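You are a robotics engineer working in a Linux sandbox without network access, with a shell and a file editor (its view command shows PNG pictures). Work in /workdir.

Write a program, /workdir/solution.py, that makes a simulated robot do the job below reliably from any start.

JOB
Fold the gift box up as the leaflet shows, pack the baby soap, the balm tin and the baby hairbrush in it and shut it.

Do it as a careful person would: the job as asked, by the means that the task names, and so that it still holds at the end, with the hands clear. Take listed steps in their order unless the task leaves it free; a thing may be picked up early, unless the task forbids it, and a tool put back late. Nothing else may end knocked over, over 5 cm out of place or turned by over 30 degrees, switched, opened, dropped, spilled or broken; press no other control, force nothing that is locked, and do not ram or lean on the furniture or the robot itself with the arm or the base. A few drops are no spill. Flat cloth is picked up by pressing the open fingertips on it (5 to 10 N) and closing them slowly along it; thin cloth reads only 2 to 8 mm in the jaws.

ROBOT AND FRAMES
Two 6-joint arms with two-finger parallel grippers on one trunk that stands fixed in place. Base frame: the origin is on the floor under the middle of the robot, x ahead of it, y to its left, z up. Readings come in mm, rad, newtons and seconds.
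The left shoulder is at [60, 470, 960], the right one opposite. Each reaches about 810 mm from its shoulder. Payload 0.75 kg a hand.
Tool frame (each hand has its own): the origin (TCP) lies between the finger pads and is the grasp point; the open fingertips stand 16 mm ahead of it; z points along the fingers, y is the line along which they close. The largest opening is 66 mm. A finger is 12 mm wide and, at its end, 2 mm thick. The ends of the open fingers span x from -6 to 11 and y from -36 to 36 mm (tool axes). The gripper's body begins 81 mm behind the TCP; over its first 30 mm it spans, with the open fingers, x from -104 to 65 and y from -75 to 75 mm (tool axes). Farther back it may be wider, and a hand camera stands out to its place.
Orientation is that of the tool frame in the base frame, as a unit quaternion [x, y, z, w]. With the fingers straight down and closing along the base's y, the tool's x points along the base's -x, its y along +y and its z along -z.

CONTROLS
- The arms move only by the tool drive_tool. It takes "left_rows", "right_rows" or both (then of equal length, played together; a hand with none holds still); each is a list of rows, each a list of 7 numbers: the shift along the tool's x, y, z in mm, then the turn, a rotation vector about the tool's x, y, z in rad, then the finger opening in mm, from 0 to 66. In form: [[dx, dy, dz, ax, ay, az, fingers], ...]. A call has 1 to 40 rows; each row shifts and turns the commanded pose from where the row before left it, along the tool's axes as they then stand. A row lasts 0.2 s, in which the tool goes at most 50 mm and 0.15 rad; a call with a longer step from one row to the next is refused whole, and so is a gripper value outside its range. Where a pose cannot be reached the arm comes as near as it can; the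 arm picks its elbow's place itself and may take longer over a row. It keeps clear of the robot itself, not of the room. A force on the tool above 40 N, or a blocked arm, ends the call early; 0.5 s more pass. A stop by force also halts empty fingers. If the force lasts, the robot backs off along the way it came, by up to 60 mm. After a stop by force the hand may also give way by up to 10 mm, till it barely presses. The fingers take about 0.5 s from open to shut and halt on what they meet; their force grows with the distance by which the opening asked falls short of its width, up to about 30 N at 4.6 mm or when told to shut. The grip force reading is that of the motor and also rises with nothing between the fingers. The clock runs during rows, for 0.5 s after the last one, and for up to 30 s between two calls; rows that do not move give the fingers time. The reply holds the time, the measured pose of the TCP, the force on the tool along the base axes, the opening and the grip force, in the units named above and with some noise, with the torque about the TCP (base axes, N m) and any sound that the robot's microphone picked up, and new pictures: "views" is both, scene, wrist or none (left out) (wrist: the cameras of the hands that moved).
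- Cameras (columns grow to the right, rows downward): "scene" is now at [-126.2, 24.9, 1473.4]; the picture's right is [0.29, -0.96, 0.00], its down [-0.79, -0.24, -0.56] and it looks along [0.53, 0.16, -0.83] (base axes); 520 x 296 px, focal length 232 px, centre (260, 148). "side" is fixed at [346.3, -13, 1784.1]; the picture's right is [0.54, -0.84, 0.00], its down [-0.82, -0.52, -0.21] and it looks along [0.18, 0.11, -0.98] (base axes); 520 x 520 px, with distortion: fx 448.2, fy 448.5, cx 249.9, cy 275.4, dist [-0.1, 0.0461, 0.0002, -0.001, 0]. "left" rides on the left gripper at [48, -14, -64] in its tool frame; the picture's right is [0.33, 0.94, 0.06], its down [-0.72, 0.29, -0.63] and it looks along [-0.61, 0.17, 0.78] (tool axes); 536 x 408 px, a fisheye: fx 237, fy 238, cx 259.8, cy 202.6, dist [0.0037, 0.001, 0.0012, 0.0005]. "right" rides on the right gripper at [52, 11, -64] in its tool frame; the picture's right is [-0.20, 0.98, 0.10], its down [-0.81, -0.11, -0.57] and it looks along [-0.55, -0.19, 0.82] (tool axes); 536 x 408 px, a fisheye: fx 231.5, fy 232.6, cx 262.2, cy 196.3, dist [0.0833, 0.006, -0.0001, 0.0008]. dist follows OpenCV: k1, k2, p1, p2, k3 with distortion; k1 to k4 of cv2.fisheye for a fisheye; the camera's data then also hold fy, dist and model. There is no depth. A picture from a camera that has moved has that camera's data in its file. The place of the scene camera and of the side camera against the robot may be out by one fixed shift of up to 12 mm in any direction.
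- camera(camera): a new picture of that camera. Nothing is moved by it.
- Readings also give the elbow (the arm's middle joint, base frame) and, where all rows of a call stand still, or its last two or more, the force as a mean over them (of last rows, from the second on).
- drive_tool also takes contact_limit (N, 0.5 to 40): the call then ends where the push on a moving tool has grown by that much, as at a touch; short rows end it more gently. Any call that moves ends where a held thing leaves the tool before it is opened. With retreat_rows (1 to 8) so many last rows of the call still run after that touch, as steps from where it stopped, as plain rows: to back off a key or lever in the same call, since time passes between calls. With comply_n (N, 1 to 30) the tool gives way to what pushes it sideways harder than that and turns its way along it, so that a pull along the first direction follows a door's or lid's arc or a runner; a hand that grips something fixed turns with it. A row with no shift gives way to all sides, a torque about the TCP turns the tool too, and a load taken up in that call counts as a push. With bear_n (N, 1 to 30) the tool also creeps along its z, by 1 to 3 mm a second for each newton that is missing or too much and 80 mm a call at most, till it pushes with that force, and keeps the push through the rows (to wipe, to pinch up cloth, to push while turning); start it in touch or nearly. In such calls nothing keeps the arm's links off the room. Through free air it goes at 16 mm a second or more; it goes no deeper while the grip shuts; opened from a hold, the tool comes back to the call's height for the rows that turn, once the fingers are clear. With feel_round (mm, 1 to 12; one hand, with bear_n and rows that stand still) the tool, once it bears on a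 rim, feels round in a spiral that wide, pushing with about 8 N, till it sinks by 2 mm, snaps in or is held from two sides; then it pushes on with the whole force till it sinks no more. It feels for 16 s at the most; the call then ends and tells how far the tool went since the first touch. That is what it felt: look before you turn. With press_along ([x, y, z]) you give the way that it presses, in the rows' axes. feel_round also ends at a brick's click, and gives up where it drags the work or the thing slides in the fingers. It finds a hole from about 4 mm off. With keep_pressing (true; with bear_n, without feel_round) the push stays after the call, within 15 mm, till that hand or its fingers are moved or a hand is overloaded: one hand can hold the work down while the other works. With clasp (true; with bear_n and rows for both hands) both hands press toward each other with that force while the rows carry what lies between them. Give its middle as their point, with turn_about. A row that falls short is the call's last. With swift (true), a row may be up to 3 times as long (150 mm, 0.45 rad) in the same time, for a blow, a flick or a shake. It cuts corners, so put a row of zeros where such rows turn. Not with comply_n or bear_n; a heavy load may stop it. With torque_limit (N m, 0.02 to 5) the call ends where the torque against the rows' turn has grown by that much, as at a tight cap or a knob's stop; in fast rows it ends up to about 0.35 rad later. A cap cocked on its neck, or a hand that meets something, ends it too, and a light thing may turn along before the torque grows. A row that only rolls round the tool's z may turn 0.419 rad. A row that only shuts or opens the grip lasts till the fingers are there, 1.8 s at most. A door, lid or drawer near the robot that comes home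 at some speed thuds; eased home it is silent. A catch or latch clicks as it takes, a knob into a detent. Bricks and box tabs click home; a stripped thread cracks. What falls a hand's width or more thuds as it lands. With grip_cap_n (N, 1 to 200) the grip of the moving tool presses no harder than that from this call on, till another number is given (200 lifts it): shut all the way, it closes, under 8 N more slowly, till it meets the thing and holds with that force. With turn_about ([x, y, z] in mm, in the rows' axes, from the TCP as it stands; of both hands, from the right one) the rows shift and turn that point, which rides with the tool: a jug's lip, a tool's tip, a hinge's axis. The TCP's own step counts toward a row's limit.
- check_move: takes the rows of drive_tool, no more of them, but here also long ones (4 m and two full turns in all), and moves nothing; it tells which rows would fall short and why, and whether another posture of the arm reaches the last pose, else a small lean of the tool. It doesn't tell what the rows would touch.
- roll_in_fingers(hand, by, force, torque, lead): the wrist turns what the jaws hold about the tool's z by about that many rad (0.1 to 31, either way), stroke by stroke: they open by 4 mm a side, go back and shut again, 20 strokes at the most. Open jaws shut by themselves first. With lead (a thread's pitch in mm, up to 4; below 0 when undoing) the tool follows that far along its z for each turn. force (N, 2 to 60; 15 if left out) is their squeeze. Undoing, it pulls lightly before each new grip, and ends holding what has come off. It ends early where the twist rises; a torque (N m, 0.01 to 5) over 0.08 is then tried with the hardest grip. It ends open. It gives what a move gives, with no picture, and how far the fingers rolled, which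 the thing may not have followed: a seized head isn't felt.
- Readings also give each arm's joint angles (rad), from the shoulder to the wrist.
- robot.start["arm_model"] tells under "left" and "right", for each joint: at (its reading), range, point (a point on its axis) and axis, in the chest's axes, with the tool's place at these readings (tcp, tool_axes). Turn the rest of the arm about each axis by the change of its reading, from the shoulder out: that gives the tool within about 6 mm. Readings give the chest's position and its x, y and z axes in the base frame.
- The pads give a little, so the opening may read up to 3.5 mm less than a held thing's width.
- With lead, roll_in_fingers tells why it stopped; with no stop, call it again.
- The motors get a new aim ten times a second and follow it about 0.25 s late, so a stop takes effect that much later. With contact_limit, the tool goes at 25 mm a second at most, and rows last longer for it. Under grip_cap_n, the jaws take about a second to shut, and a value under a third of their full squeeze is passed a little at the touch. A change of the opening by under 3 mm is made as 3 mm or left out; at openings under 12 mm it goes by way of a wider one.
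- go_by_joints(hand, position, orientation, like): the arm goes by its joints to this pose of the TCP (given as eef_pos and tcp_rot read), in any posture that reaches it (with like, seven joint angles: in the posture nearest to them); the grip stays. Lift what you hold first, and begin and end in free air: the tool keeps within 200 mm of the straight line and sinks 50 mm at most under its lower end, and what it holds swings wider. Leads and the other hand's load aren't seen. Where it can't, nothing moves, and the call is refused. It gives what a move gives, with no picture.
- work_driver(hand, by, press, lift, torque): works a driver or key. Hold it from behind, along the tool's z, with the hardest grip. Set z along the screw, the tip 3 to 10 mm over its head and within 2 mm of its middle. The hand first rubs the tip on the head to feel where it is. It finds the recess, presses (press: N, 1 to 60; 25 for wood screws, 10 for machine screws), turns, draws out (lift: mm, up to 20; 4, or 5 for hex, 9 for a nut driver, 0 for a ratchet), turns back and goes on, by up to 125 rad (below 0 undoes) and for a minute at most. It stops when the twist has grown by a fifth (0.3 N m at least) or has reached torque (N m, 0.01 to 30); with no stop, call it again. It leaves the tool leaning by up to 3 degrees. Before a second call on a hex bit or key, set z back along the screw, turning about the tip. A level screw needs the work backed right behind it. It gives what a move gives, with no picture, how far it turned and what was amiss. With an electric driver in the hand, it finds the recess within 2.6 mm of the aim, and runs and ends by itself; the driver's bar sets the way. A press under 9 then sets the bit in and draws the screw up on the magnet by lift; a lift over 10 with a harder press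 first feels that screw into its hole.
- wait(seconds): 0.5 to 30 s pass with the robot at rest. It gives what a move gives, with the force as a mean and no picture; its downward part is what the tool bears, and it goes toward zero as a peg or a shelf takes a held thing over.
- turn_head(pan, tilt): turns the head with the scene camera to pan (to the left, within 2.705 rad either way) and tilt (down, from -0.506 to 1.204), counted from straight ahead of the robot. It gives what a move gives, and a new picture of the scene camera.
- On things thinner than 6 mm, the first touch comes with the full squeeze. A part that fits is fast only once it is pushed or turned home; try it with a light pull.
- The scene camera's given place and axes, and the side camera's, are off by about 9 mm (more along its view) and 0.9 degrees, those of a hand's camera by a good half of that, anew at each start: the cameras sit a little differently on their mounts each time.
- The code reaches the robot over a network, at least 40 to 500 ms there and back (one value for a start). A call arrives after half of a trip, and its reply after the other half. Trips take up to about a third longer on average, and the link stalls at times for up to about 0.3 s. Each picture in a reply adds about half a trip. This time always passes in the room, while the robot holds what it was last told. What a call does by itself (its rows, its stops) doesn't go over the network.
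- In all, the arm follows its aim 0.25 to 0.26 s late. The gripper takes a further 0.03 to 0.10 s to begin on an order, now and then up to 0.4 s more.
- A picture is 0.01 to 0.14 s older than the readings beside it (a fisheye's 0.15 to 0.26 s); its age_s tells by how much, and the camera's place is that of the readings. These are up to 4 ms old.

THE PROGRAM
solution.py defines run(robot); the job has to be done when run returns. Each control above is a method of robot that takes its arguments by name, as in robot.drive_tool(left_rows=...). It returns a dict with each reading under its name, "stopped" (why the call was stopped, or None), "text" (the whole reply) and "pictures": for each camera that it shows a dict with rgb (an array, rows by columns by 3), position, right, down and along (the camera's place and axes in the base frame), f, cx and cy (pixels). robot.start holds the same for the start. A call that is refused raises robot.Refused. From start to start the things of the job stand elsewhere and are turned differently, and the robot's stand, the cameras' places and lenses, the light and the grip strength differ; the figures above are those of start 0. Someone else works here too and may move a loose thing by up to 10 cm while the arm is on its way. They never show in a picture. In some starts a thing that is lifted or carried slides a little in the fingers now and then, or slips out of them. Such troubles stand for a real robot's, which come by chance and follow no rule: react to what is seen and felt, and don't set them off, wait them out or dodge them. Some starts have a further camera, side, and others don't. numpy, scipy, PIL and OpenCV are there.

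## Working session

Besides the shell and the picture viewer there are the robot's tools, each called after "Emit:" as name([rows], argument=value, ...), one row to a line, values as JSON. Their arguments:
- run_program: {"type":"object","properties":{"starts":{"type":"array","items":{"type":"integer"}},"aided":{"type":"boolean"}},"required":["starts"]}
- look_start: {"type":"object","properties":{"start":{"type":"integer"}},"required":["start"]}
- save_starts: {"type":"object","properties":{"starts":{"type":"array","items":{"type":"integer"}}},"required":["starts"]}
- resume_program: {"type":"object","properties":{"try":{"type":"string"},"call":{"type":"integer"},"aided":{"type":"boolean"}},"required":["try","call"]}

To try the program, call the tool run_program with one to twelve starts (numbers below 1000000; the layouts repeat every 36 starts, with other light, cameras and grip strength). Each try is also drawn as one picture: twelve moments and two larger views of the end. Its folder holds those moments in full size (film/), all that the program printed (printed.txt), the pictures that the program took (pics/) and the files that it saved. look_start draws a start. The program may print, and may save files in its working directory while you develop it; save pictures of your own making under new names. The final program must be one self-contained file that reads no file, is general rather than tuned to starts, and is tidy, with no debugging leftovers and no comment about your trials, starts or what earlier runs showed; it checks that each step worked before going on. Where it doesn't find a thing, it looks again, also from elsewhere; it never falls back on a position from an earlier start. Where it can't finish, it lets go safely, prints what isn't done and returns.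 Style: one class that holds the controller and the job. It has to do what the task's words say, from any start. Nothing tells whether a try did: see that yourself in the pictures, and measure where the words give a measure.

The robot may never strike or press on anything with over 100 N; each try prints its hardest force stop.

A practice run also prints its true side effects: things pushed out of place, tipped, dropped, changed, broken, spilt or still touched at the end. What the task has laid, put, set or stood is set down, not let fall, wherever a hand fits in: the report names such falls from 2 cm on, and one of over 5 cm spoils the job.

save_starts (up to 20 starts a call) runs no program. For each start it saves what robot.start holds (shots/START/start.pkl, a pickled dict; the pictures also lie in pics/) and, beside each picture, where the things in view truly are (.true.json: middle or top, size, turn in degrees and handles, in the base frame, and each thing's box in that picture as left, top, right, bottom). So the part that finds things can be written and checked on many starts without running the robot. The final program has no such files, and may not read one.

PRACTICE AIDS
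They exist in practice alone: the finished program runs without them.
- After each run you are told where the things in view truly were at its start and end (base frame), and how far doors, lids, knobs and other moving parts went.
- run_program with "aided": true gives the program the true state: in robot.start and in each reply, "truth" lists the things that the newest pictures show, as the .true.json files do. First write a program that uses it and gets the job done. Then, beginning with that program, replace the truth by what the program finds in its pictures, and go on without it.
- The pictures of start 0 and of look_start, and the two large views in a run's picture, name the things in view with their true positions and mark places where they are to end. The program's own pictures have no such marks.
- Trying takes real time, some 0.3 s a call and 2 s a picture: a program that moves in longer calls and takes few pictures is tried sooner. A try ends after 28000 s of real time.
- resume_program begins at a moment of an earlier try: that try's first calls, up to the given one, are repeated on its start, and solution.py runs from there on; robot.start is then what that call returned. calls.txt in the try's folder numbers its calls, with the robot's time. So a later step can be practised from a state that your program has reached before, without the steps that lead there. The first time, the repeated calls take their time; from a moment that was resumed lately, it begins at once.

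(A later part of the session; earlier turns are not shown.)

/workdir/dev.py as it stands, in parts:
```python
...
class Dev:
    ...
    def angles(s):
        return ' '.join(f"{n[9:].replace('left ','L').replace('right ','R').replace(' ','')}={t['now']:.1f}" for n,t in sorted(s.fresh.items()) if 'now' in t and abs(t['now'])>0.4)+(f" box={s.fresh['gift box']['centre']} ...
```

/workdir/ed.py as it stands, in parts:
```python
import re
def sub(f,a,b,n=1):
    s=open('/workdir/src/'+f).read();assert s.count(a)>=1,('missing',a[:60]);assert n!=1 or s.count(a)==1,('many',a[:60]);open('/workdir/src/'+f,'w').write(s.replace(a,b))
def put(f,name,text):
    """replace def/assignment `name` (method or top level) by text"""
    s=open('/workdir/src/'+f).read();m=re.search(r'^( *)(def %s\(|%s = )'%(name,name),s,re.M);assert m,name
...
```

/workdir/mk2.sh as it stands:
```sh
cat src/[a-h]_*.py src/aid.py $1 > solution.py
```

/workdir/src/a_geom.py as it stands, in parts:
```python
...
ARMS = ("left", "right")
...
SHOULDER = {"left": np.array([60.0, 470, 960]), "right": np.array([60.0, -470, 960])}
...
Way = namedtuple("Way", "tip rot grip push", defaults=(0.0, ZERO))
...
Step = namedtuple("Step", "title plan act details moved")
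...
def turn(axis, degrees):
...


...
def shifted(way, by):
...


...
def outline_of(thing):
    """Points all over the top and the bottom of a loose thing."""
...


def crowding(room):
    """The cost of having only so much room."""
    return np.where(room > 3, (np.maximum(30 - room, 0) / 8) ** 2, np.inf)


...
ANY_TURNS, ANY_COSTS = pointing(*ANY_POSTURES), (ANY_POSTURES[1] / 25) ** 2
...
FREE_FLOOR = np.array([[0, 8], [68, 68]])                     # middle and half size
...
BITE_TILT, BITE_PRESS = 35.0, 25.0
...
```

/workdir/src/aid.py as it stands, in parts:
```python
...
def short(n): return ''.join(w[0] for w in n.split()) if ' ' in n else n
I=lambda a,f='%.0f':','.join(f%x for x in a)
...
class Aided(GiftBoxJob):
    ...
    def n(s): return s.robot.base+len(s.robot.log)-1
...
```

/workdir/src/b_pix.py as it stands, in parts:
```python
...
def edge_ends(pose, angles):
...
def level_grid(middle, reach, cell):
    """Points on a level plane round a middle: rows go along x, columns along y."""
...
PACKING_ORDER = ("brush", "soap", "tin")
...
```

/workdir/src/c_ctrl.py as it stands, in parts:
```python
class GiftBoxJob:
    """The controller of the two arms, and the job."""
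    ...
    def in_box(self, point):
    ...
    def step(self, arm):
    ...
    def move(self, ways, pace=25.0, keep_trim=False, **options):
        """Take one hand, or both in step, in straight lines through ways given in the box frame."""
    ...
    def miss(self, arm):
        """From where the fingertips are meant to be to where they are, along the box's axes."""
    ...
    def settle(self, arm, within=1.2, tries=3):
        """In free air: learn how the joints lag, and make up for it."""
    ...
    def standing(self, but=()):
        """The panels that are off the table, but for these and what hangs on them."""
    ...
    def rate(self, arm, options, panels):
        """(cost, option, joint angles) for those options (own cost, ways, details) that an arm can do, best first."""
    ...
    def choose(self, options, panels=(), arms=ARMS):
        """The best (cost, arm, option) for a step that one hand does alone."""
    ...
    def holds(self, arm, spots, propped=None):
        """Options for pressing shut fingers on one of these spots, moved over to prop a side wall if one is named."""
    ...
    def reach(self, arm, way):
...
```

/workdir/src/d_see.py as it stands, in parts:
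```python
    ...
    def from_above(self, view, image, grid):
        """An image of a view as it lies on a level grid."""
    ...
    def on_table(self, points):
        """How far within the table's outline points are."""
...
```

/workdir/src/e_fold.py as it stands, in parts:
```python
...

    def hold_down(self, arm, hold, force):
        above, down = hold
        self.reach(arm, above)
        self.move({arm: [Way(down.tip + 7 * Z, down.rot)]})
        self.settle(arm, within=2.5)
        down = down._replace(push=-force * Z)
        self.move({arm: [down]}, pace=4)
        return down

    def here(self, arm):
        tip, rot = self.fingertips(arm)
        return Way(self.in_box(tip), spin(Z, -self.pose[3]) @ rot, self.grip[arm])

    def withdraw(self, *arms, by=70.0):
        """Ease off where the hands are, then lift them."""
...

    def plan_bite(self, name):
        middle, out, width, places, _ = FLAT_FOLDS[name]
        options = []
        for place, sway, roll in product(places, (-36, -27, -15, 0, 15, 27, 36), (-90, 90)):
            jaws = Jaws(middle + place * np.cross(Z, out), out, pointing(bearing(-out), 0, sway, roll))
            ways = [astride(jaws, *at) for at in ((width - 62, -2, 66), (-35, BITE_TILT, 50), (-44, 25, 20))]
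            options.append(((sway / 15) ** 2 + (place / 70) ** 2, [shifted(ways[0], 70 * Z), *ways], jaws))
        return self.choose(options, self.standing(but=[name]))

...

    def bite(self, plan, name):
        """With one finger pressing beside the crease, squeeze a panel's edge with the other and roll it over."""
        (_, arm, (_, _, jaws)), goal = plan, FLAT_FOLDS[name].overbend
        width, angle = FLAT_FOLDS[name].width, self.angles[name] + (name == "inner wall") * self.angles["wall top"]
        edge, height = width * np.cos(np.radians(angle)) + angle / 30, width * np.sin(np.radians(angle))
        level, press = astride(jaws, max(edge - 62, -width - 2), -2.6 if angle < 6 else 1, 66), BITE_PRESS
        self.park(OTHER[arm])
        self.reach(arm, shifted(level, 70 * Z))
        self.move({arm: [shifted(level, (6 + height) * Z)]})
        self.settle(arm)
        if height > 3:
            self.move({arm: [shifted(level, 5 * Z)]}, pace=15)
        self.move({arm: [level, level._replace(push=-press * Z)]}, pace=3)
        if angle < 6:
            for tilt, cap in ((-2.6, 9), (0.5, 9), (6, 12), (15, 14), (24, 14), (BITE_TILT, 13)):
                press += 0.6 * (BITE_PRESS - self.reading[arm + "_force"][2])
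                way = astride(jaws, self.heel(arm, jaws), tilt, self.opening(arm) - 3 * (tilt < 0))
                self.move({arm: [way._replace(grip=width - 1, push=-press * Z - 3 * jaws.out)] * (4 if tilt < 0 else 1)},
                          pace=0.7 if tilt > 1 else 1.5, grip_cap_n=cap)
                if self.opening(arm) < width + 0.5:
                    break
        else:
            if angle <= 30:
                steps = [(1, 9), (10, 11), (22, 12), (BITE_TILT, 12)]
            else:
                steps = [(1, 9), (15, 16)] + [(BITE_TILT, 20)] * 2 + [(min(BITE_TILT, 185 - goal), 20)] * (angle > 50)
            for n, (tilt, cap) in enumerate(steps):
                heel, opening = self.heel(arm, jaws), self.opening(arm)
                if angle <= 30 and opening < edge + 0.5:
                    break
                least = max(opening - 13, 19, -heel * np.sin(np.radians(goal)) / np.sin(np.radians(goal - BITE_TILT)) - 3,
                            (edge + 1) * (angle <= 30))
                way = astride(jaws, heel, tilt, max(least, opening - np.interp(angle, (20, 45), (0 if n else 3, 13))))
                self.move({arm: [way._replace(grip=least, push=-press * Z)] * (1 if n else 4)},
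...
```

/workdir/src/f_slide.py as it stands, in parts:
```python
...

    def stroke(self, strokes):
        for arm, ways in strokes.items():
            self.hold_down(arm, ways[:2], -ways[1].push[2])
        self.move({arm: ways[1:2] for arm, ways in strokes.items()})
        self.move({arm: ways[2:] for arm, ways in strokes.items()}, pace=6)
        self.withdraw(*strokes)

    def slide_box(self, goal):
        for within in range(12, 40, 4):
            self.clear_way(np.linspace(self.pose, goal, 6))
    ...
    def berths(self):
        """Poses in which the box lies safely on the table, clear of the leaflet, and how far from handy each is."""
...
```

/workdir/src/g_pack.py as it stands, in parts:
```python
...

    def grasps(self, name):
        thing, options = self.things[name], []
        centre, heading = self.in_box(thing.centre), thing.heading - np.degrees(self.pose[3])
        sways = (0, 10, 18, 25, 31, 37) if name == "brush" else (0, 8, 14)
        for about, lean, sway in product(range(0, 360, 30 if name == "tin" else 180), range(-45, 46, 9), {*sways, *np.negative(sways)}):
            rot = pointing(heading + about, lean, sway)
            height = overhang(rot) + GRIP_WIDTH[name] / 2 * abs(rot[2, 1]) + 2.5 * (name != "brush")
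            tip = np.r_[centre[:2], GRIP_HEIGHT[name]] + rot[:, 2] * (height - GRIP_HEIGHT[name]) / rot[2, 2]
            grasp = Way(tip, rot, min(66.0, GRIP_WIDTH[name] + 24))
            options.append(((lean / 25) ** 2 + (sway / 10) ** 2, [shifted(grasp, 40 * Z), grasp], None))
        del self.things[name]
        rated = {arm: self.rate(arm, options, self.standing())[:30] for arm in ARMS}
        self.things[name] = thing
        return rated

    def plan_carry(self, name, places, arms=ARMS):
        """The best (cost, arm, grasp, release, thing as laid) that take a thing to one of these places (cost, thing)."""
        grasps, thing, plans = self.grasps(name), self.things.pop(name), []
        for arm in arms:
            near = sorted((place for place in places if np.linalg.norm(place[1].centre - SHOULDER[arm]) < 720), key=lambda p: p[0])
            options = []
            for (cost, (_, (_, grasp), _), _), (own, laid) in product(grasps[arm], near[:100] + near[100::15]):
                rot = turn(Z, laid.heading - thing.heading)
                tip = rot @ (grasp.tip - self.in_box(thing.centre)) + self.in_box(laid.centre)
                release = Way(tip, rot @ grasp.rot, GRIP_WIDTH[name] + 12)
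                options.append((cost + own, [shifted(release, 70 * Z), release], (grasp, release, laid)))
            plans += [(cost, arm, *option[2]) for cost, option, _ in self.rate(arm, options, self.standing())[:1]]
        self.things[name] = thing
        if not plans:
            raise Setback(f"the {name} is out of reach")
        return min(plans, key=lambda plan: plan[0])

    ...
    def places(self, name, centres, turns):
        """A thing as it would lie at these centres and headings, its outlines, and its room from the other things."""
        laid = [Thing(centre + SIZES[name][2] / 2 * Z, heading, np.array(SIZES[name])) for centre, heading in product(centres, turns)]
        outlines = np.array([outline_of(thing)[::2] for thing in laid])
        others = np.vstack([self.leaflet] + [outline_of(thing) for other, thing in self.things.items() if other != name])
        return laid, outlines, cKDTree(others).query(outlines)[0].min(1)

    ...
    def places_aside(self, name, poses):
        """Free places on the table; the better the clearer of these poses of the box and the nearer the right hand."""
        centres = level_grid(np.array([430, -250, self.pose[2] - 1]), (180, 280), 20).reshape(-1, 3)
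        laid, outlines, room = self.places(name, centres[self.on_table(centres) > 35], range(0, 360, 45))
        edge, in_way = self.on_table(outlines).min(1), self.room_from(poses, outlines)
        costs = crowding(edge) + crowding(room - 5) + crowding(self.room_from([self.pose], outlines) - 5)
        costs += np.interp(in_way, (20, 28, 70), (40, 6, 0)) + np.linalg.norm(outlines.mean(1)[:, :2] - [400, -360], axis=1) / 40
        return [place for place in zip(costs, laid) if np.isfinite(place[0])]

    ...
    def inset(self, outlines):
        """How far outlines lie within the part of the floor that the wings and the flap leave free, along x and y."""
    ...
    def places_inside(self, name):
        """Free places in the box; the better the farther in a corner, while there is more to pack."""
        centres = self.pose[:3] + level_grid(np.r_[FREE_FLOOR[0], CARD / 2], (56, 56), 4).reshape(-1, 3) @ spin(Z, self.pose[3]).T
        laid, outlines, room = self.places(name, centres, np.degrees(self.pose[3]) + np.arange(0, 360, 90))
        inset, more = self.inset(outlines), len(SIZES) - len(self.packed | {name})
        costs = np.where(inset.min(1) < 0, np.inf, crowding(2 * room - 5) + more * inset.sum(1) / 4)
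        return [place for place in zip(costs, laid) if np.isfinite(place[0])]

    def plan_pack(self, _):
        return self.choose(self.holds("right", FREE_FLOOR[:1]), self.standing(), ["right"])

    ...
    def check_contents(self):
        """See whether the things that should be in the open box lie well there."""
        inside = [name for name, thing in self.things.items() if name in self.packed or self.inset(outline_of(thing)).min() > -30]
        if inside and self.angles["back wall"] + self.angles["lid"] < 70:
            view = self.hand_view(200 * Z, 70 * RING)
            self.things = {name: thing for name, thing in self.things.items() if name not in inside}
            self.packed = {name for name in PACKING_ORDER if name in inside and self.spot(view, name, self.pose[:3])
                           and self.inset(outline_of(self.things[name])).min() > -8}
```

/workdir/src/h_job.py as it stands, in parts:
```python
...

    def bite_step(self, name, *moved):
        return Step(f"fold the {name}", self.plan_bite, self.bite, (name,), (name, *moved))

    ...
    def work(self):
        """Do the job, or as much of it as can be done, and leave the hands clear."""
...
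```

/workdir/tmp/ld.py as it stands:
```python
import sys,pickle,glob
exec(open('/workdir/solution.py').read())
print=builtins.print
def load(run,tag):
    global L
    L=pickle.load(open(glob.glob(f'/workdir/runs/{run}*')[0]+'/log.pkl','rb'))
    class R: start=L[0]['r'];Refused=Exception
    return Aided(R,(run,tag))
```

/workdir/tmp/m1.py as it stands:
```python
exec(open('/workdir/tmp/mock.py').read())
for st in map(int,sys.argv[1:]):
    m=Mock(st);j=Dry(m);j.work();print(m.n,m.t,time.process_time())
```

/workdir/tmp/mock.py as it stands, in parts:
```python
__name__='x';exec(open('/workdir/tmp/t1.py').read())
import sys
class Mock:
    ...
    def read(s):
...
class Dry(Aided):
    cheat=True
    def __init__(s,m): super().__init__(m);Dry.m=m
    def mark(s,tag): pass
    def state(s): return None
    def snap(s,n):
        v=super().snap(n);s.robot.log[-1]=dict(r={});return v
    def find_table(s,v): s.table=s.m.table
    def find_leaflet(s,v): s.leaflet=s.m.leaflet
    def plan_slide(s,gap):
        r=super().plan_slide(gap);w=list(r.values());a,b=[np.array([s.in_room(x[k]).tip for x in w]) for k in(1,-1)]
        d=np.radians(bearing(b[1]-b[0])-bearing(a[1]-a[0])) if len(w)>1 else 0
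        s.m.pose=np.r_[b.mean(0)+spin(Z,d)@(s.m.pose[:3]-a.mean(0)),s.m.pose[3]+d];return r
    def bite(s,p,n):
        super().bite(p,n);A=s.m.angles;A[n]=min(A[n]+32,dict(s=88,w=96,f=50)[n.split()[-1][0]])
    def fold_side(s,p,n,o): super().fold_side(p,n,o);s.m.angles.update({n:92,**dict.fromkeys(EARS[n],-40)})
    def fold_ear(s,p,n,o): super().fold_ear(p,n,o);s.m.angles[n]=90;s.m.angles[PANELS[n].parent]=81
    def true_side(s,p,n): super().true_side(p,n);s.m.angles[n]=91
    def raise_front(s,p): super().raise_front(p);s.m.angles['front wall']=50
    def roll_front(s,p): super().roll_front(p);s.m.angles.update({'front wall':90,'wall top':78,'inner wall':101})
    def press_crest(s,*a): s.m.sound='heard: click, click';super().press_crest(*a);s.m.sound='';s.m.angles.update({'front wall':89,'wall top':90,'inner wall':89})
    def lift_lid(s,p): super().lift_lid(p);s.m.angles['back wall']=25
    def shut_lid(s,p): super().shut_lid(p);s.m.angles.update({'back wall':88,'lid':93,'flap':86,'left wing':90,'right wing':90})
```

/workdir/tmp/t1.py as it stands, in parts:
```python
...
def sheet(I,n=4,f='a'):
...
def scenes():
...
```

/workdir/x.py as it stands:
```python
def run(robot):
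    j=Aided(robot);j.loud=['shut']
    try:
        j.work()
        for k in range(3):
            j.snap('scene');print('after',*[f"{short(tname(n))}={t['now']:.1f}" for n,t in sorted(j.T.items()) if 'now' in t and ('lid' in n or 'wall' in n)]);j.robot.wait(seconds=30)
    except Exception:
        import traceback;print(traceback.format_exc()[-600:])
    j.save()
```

```bash
cd /workdir && export OMP_NUM_THREADS=1 && cat > tmp/e1.py <<'E'
import sys;sys.path.insert(0,'/workdir')
from ed import *
F='e_fold.py'
sub(F,'[(min(BITE_TILT, 185 - goal), 20)] * (angle > 50)','[(min(BITE_TILT, 185 - goal), 20)] * int(angle > 50)')
sub(F,'def plan_bite(self, name):','def plan_bite(self, name, _):')
sub(F,'def bite(self, plan, name):','def bite(self, plan, name, tries):')
sub(F,'((-2.6, 9), (0.5, 9), (6, 12), (15, 14), (24, 14), (BITE_TILT, 13))','((-2.6, 9), (0.5, 11), (6, 13), (15, 14), (24, 14), (BITE_TILT, 13))')
sub(F,'pace=0.7 if tilt > 1 else 1.5, grip_cap_n=cap)','pace=0.7 if tilt > 1 else 1.5, grip_cap_n=cap + 1.5 * (tries % 4))')
sub('h_job.py','''        return Step(f"fold the {name}", self.plan_bite, self.bite, (name,), (name, *moved))''','''        return Step(f"fold the {name}", self.plan_bite, self.bite, (name, self.tries[f"fold the {name}"]), (name,))''')
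sub('h_job.py','def bite_step(self, name, *moved):','def bite_step(self, name):')
put(F,'hold_down','''
    def hold_down(self, arm, hold, force):
        """Press shut fingers on something; tell by how much it lies higher than believed."""
        above, down = hold
        self.reach(arm, above)
        self.move({arm: [Way(down.tip + 7 * Z, down.rot)]})
        self.settle(arm, within=2.5)
        self.move({arm: [down._replace(push=-min(force, 9) * Z)]}, pace=4)
        higher = np.clip(self.miss(arm)[2], -3, 4) * Z
        self.move({arm: [shifted(down, higher)._replace(push=-force * Z)]})
        return higher
''')
put('f_slide.py','stroke','''
    def stroke(self, strokes):
        for arm, ways in strokes.items():
            higher = self.hold_down(arm, ways[:2], -ways[1].push[2])
            strokes[arm] = [shifted(way, higher) for way in ways[1:]]
        self.move({arm: ways[:1] for arm, ways in strokes.items()})
        self.move(strokes, pace=6)
        self.withdraw(*strokes)
''')
E
python3 tmp/e1.py; grep -n '\] \* (' src/[a-h]*.py | cut -c1-170; sh mk2.sh x.py; sed -i 's/    cheat=True/    cheat=False/' tmp/mock.py; (python3 tmp/m1.py 2 > tmp/o2.txt 2>&1 &) ; python3 tmp/m1.py 5 > tmp/o5.txt 2>&1; sleep 5; cut -c1-120 tmp/o2.txt | grep -v heard| awk 'NR<16 || /see|laid|Set|pack|shut|rror|slide|box/'; cut -c1-120 tmp/o5.txt | grep -v heard | awk 'NR<16 || /see|laid|Set|pack|shut|rror|slide|box/' | head -50
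```

```text
src/b_pix.py:100:    return ends[0, STEP_EDGE] * (1 - STEP_SHARE) + ends[1, STEP_EDGE] * STEP_SHARE
src/b_pix.py:142:    return view.picture["f"] * (unit(np.cross(ends[0] - place, ends[1] - place)) @ axes * rays).sum(1)
src/c_ctrl.py:48:        noise = 0.001 + LAG[12:18] * (1 - abs(self.sense[arm]))
src/c_ctrl.py:96:        stuck = self.sense[arm] * (push[2] > -8)              # under a firm press, friction lasts only as long as motion
src/d_see.py:168:        calm = (bare * (1.001 - card))[..., None] * (1.01 - image[..., 3:])
src/e_fold.py:58:                self.move({arm: [way._replace(grip=width - 1, push=-press * Z - 3 * jaws.out)] * (4 if tilt < 0 else 1)},
src/e_fold.py:74:                self.move({arm: [way._replace(grip=least, push=-press * Z)] * (1 if n else 4)},
src/g_pack.py:42:            tip = np.r_[centre[:2], GRIP_HEIGHT[name]] + rot[:, 2] * (height - GRIP_HEIGHT[name]) / rot[2, 2]
37 cal 237,355,754,3 err 1,-2,4 -0.1,-0.2,-0.2,-0.2,0.1,-0.2 -2,-2,-1 -0.1,0.1,-0.2,-0.1,0.2,0.1 -1,2,1 cpu 4
42 see soap 406,-70,86 0.76 err -2,2,-1
53 laid soap 610,-230,0
59 see brush 503,52,274 0.56 err -3,1,0
70 laid brush 590,-70,270
76 see tin 357,113,0 0.72 err -3,1
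87 laid tin 610,-190,0
90 slide from 237,355,754,3 gap 103,-455,0,-3 l(50,280)472 r(50,-170)467
165 cal 339,-97,754,0 err -0,1,4 -0.1,-0.2,0.1,0.0,0.2,-0.3 -1,-2,0 -0.1,-0.2,0.1,-0.1,0.1,-0.2 -1,2,-0 cpu 30
165 right side 0 right: Traceback (most recent call last):
  File "/workdir/tmp/m1.py", line 3, in <module>
    m=Mock(st);j=Dry(m);j.work();print(m.n,m.t,time.process_time())
                        ~~~~~~^^
  File "<string>", line 1794, in work
  File "<string>", line 1781, in fold_and_pack
TypeError: Dry.bite() takes 3 positional arguments but 4 were given
35 cal 299,100,741,25 err 1,-1,5 -0.1,-0.2,-0.3,-0.1,0.3,-0.2 -2,-2,-1 -0.2,0.1,-0.2,-0.1,0.1,0.0 -2,2,1 cpu 5
40 see tin 562,-212,-2 0.75 err -0,2
52 laid tin 570,-390,0
58 see soap 566,-122,146 0.78 err -2,1,-1
69 laid soap 610,-310,225
75 see brush None 0.00 
81 see brush 602,44,82 0.69 err -1,-0,0
92 laid brush 530,-10,90
98 see brush 531,-10,90 0.65 err -1,1,0
109 laid brush 470,-290,315
115 see brush 470,-293,314 0.63 err -1,2,-1
126 laid brush 470,-290,135
132 see brush 468,-290,136 0.63 err -2,4,-0
143 laid brush 470,-290,135
149 see brush 472,-290,134 0.63 err -2,3,-1
160 laid brush 470,-290,135
166 see brush 470,-288,136 0.64 err -2,4,-0
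177 laid brush 470,-290,135
Setback: there is no room for the box
185 see brush 470,-288,134 0.64 err -3,6,-1
196 laid brush 470,-290,135
202 see brush 472,-290,136 0.63 err -2,6,-0
213 laid brush 470,-290,135
219 see brush 470,-288,134 0.63 err -3,8,-1
230 laid brush 470,-290,135
236 see brush 470,-289,136 0.63 err -3,9,-0
Setback: the brush is not in the hand
250 see brush 470,-289,136 0.63 err -3,9,-0
Setback: the brush is not in the hand
264 see brush 470,-289,136 0.63 err -3,9,-0
Setback: the brush is not in the hand
278 see brush 470,-289,136 0.63 err -3,9,-0
Setback: the brush is not in the hand
292 see brush 470,-289,136 0.63 err -3,9,-0
Setback: the brush is not in the hand
Setback: there is no room for the box
308 see brush 470,-289,136 0.63 err -3,9,-0
Setback: the brush is not in the hand
322 see brush 470,-289,136 0.63 err -3,9,-0
Setback: the brush is not in the hand
336 see brush 470,-289,136 0.63 err -3,9,-0
Setback: the brush is not in the hand
350 see brush 470,-289,136 0.63 err -3,9,-0
Setback: the brush is not in the hand
364 see brush 470,-289,136 0.63 err -3,9,-0
Setback: the brush is not in the hand
378 see brush 470,-289,136 0.63 err -3,9,-0
Setback: the brush is not in the hand
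392 see brush 470,-289,136 0.63 err -3,9,-0
Setback: the brush is not in the hand
```

```bash
cd /workdir && export OMP_NUM_THREADS=1 && sed -i 's/def bite(s,p,n):/def bite(s,p,n,t):/; s/super().bite(p,n)/super().bite(p,n,t)/' tmp/mock.py && cat > tmp/p2.py <<'E'
__name__='x';exec(open('/workdir/tmp/t1.py').read())
def plot(j,sc,poses,T,st):
    g=level_grid(np.array([450,30,j.pose[2]]),(330,620),2.4);im=j.from_above(sc,sc.picture['rgb'],g)[::-1,::-1,::-1].copy()
    P=lambda p:(int((g[-1,-1,1]-p[1])/2.4),int((g[-1,-1,0]-p[0])/2.4))
    im[(abs(j.on_table(g))<1.5)[::-1,::-1]]=(0,0,255)
    for p in j.leaflet[::13]: cv2.circle(im,P(p),1,(255,0,0),-1)
    for pose in poses:
        for a,b in zip(*edge_ends(pose,j.angles)): cv2.line(im,P(a),P(b),(0,255,255))
    for t in T:
        for p in outline_of(t): cv2.circle(im,P(p),1,(255,0,255),-1)
    for a in ARMS: cv2.circle(im,P(SHOULDER[a]),int(600/2.4),(0,200,0))
    cv2.putText(im,str(st),(3,14),0,.5,(0,255,255),1);return im
if sys.argv[0].endswith('p2.py'):
    Im=[]
    for st,j,sc,T,L in scenes():
        if st in map(int,sys.argv[1:]):
            j.find_table(sc);j.find_leaflet(sc);p,c=j.berths();Im.append(plot(j,sc,[p[c.argmin()]],[],st))
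    sheet(Im,3)
E
python3 tmp/p2.py 38 41 57 25 67 0
```

```text
(no output)
```

View /workdir/tmp/a.png

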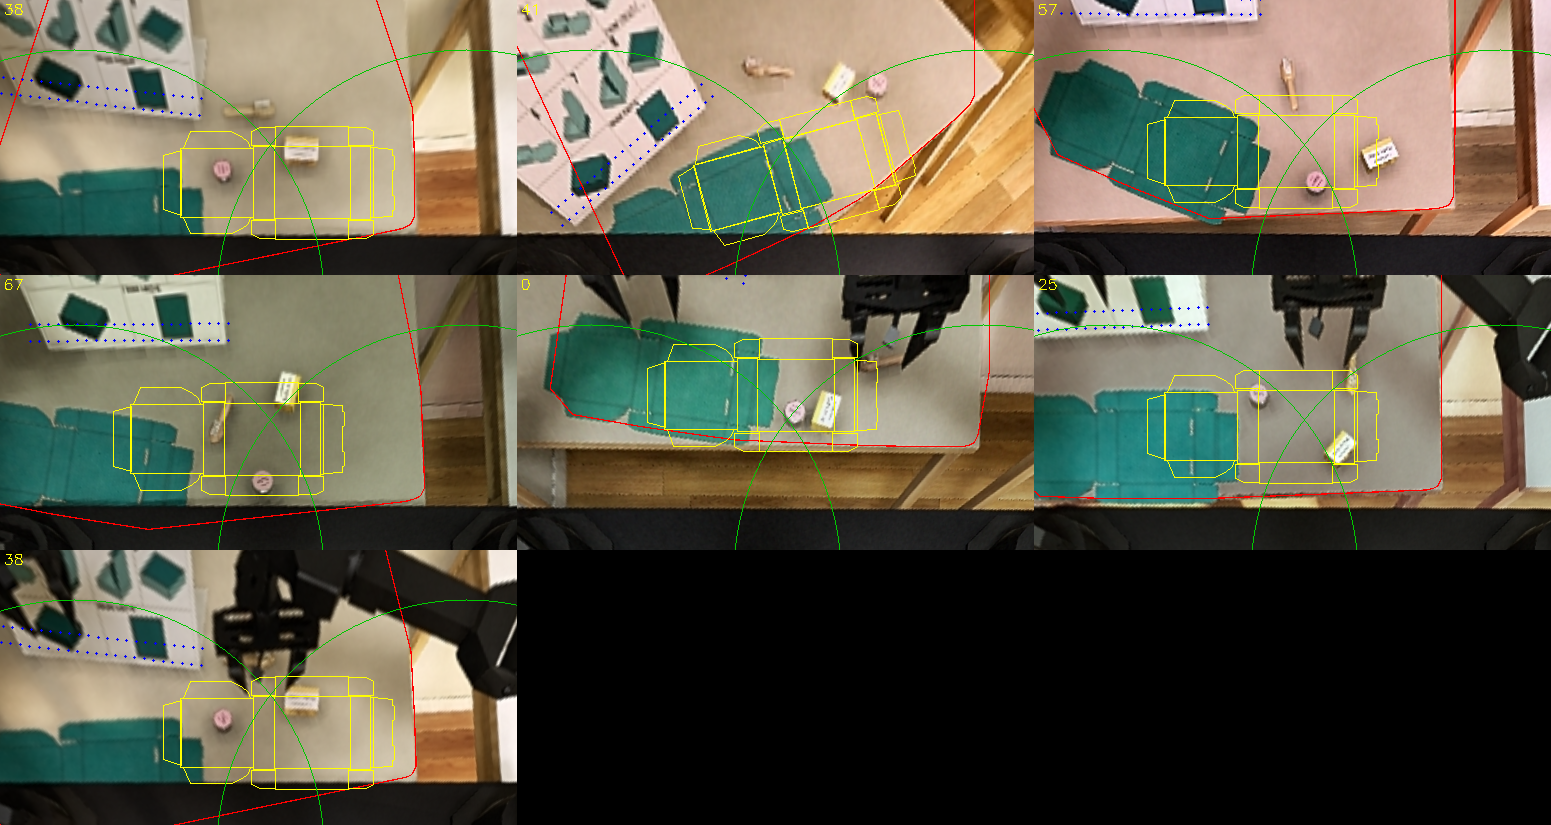

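```bash
cd /workdir && export OMP_NUM_THREADS=1 && python3 - <<'E'
from ed import *
sub('g_pack.py','level_grid(np.array([430, -250, self.pose[2] - 1]), (180, 280), 20)','level_grid(np.array([470, -250, self.pose[2] - 1]), (220, 280), 20)')
E
sh mk2.sh x.py; cat > tmp/m2.py <<'E'
exec(open('/workdir/tmp/mock.py').read())
class Fast(Dry):
    def sync(s): s.pose=s.m.pose.copy();s.angles={k:np.float64(v) for k,v in s.m.angles.items()}
    def snap(s,n): return None
    def find_box(s,*a): s.sync();return 1
    def calibrate(s,*a): s.sync()
    def measure(s,*a): s.sync()
    def find_things(s,v): s.things.update({n:t for n,t in s.m.things.items() if n not in s.packed})
    def spot(s,v,n,p): s.things[n]=s.m.things[n];return True
    def do(s,step):
        p=step.plan
        def plan(*a):
            r=p(*a);s.cost=r[:2];return r
        try: GiftBoxJob.do(s,step._replace(plan=plan))
        finally:
            if s.cost[0]>14: print(short(step.title),'%.0f'%s.cost[0],end='; ')
    def carry(s,n,places):
        c=s.plan_carry(n,places)[0];GiftBoxJob.carry(s,n,places);t=s.things[n]
        if c>14: print(n,'%.0f'%c,I(t.centre[:2]),end='; ')
    def plan_slide(s,gap):
        global print
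        p=print;print=lambda*a:0;r=super().plan_slide(gap);print=p;print('>',I(s.m.pose[[0,1,3]]*[1,1,57.3]),end='; ');return r
_p=print
def print(*a,end='; '):
    if 'heard' not in str(a): _p(*a,end=end,flush=True)
for st in map(int,sys.argv[1:]):
    _p('\n',st,end=': ')
    try: m=Mock(st);j=Fast(m);j.work()
    except Exception as e:
        import traceback;_p(traceback.format_exc()[-300:])
E
timeout 280 python3 tmp/m1.py 7 2>&1 | grep -v heard | tail -22 | cut -c1-120 &
timeout 280 python3 tmp/m2.py 41 38 | cut -c1-900; wait
```

```text
 41: > 385,-100,15; ftlbe 14; > 460,-80,30; > 430,-60,30; brush 26 399,-14; The box is folded, packed and shut.; 
 38: brush 16 590,-70; tin 19 670,-150; > 340,-100,0; > 385,-140,15; ftlbe 16; > 430,-100,15; brush 82 290,-230; tin 23 398,-104; The box is folded, packed and shut.; 
Setback: the brush is out of reach
831 pack the brush 1 right: Setback: there is no room for the box
841 look rfe=86/90 lbe=85/90 rbe=84/90
844 see brush None 0.43 
844 see soap 375,57,180 0.73 err 1,0,0
844 see tin 422,9,-6 0.60 err 2,-0
848 see brush 394,-22,180 0.61 err -0,1,-0
859 laid brush 390,-370,0
862 pack the brush 1 right: Setback: out of reach
872 look rfe=86/90 lbe=84/90 rbe=84/90 wt=87/90
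875 see soap 372,59,180 0.68 err -2,2,0
875 see tin 420,9,-6 0.73 err 0,-0
875 pack the brush 1 right: Setback: out of reach
887 look rfe=86/90 lbe=84/90 rbe=83/90 wt=87/90
890 see soap 373,57,180 0.67 err -1,0,0
890 see tin 420,8,-6 0.73 err 0,-2
890 pack the brush 1 right: Setback: out of reach
902 look rfe=86/90 lbe=83/90 rbe=84/90 wt=87/90
905 see soap 373,57,180 0.66 err -1,0,0
905 see tin 420,8,-6 0.73 err 0,-2
Giving up: could not pack the brush. Not done: pack the brush, shut the lid.
907 1920.8000000000022 216.875647441
```

```bash
cd /workdir && export OMP_NUM_THREADS=1 && python3 - <<'E'
from ed import *
sub('g_pack.py','''            self.packed = {name for name in PACKING_ORDER if name in inside and self.spot(view, name, self.pose[:3])
                           and self.inset(outline_of(self.things[name])).min() > -8}''','''            for name in 2 * inside:                           # each stands out better once the others are known
                if name not in self.things:
                    self.spot(view, name, self.pose[:3])
            self.packed = {name for name, thing in self.things.items() if self.inset(outline_of(thing)).min() > -8}''')
s=open('tmp/m2.py').read()
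s=s.replace("        if c>14: print(n,","        if s.inset(outline_of(t)).min()>-9: print(n[0]+'@'+I([*s.in_box(t.centre)[:2],(t.heading-np.degrees(s.pose[3]))%180,c]))\n        elif c>14: print(n,")
open('tmp/m2.py','w').write(s)
E
sh mk2.sh x.py; python3 tmp/m2.py 7 9 | cut -c1-900 & python3 tmp/m2.py 12 0 > tmp/o2.txt; wait; cat tmp/o2.txt
```

```text
 7: > 400,20,0; b@-4,-40,0,7; s@-36,36,90,8; t@-20,24,90,26; The box is folded, packed and shut.; 
 9: > 415,20,0; b@-4,-40,0,7; s@-36,36,90,7; t@-12,-8,0,20; The box is folded, packed and shut.; 

 12: > 355,-0,0; > 400,20,0; b@-4,-40,0,7; s@-36,36,90,7; t@32,28,90,11; The box is folded, packed and shut.; 
 0: > 490,-20,0; > 475,-60,-15; > 475,-20,0; ftrbe 23; b@-4,-40,0,8; s@40,36,90,9; t@-32,32,90,9; The box is folded, packed and shut.; 
```

```bash
cd /workdir && export OMP_NUM_THREADS=1 && python3 - <<'E'
from ed import *
sub('a_geom.py','''def crowding(room):''','''def distance_to(thing, points):
    """Distance from points to a loose thing, seen from above."""
    radius = thing.size[0] / 2 * (thing.size[0] == thing.size[1])
    beyond = abs((points - thing.centre) @ turn(Z, thing.heading)) - thing.size / 2 + radius
    return np.linalg.norm(np.maximum(beyond[..., :2], 0), axis=-1) - radius


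def crowding(room):''')
sub('g_pack.py','''        others = np.vstack([self.leaflet] + [outline_of(thing) for other, thing in self.things.items() if other != name])
        return laid, outlines, cKDTree(others).query(outlines)[0].min(1)''','''        gaps = [distance_to(thing, outlines) for other, thing in self.things.items() if other != name]
        return laid, outlines, np.min([cKDTree(self.leaflet).query(outlines)[0], *gaps], axis=(0, 2))''')
E
sh mk2.sh x.py; python3 tmp/m2.py 7 | cut -c1-900 & python3 tmp/m2.py 9 > tmp/o2.txt; wait; cat tmp/o2.txt; python3 -c "
import pickle;print(sorted(x[0] for x in pickle.load(open('/workdir/tmp/scenes.pkl','rb'))))"
```

```text
 7: > 400,20,0; b@-4,-40,0,7; s@-36,36,90,8; tin 60 390,-370; t@36,20,0,12; The box is folded, packed and shut.; 

 9: > 415,20,0; b@-4,-40,0,7; s@-36,36,90,7; tin 60 390,-370; tin 60 390,-370; tin 60 390,-370; tin 60 390,-370; tin 60 390,-370; Giving up: could not pack the tin. Not done: pack the tin, shut the lid.; [0, 1, 2, 3, 4, 5, 6, 7, 8, 9, 10, 11, 12, 13, 14, 15, 16, 17, 18, 19, 20, 21, 22, 23, 24, 25, 26, 27, 28, 29, 30, 31, 32, 33, 34, 35, 36, 37, 38, 38, 39, 39, 41, 46, 47, 49, 51, 54, 57, 63, 67, 70, 72, 1000, 1001, 1002, 50001, 50002]
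```

```bash
cd /workdir && export OMP_NUM_THREADS=1 && python3 - <<'E'
from ed import *
G='g_pack.py'
sub(G,"[shifted(grasp, 40 * Z), grasp], None))","[shifted(grasp, 40 * Z), grasp], (lean, sway)))")
sub(G,'''        rated = {arm: self.rate(arm, options, self.standing())[:30] for arm in ARMS}
        self.things[name] = thing
        return rated''','''        best = {arm: {tilt: (cost, ways[1]) for cost, (_, ways, tilt), _ in self.rate(arm, options, self.standing())[::-1]}
                for arm in ARMS}
        self.things[name] = thing
        return best''')
sub(G,'''    def grasps(self, name):
''','''    def grasps(self, name):
        """For each hand and each tilt of it, the best (cost, way) to take a thing."""
''')
sub(G,"for (cost, (_, (_, grasp), _), _), (own, laid) in product(grasps[arm], near[:100] + near[100::15]):","for (cost, grasp), (own, laid) in product(grasps[arm].values(), near[:60] + near[60::len(near) // 420 * 6 + 1]):")
sub(G,"np.degrees(self.pose[3]) + np.arange(0, 360, 90))",'np.degrees(self.pose[3]) + np.arange(0, 360, 30 if name == "tin" else 90))')
sub(G,'self.holds("right", FREE_FLOOR[:1])','self.holds("right", [(45, 45)])')
E
sh mk2.sh x.py; time python3 tmp/m2.py 7 | cut -c1-900 & python3 tmp/m2.py 9 > tmp/o2.txt; wait; cat tmp/o2.txt
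```

```text
 7: > 400,20,0; b@-4,-40,0,7; s@36,36,90,6; Setback: out of reach; Setback: out of reach; Setback: out of reach; Setback: out of reach; Setback: out of reach; Giving up: could not pack the tin. Not done: pack the tin, shut the lid.; 

 9: > 415,20,0; b@-4,-40,0,7; s@36,36,90,6; Setback: out of reach; Setback: out of reach; Setback: out of reach; Setback: out of reach; Setback: out of reach; Giving up: could not pack the tin. Not done: pack the tin, shut the lid.; 
real	0m52.873s
user	0m50.968s
sys	0m0.535s
```

```bash
cd /workdir && export OMP_NUM_THREADS=1 && python3 - <<'E'
from ed import *
G='g_pack.py'
sub(G,"near[60::len(near) // 420 * 6 + 1]","near[60::19]")
sub(G,'''        return self.choose(self.holds("right", [(45, 45)]), self.standing(), ["right"])''','''        corner = [(cost, [Way(np.full(3, 45.0), rot)], None) for rot, cost in zip(ANY_TURNS, ANY_COSTS)]
        return self.choose(corner, self.standing(), ["right"])''')
E
sh mk2.sh x.py; time python3 tmp/m2.py 7 | cut -c1-900 & python3 tmp/m2.py 9 > tmp/o2.txt; wait; cat tmp/o2.txt
```

```text
 7: > 400,20,0; b@-4,-40,0,7; s@36,36,90,6; t@-40,40,0,5; The box is folded, packed and shut.; 

 9: > 415,20,0; b@-4,-40,0,7; s@36,36,90,6; t@-40,40,150,5; The box is folded, packed and shut.; 
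real	0m57.027s
user	0m55.237s
sys	0m0.642s
```

```bash
cd /workdir && export OMP_NUM_THREADS=1 && cp solution.py tmp/sol_bg.py && (nohup nice python3 tmp/m2.py 1 4 6 8 10 11 13 14 15 16 17 18 19 20 21 22 23 24 25 26 27 28 29 30 31 32 33 34 35 > tmp/sweep.txt 2>&1 &) ; sleep 3
```

```text
(no output)
```

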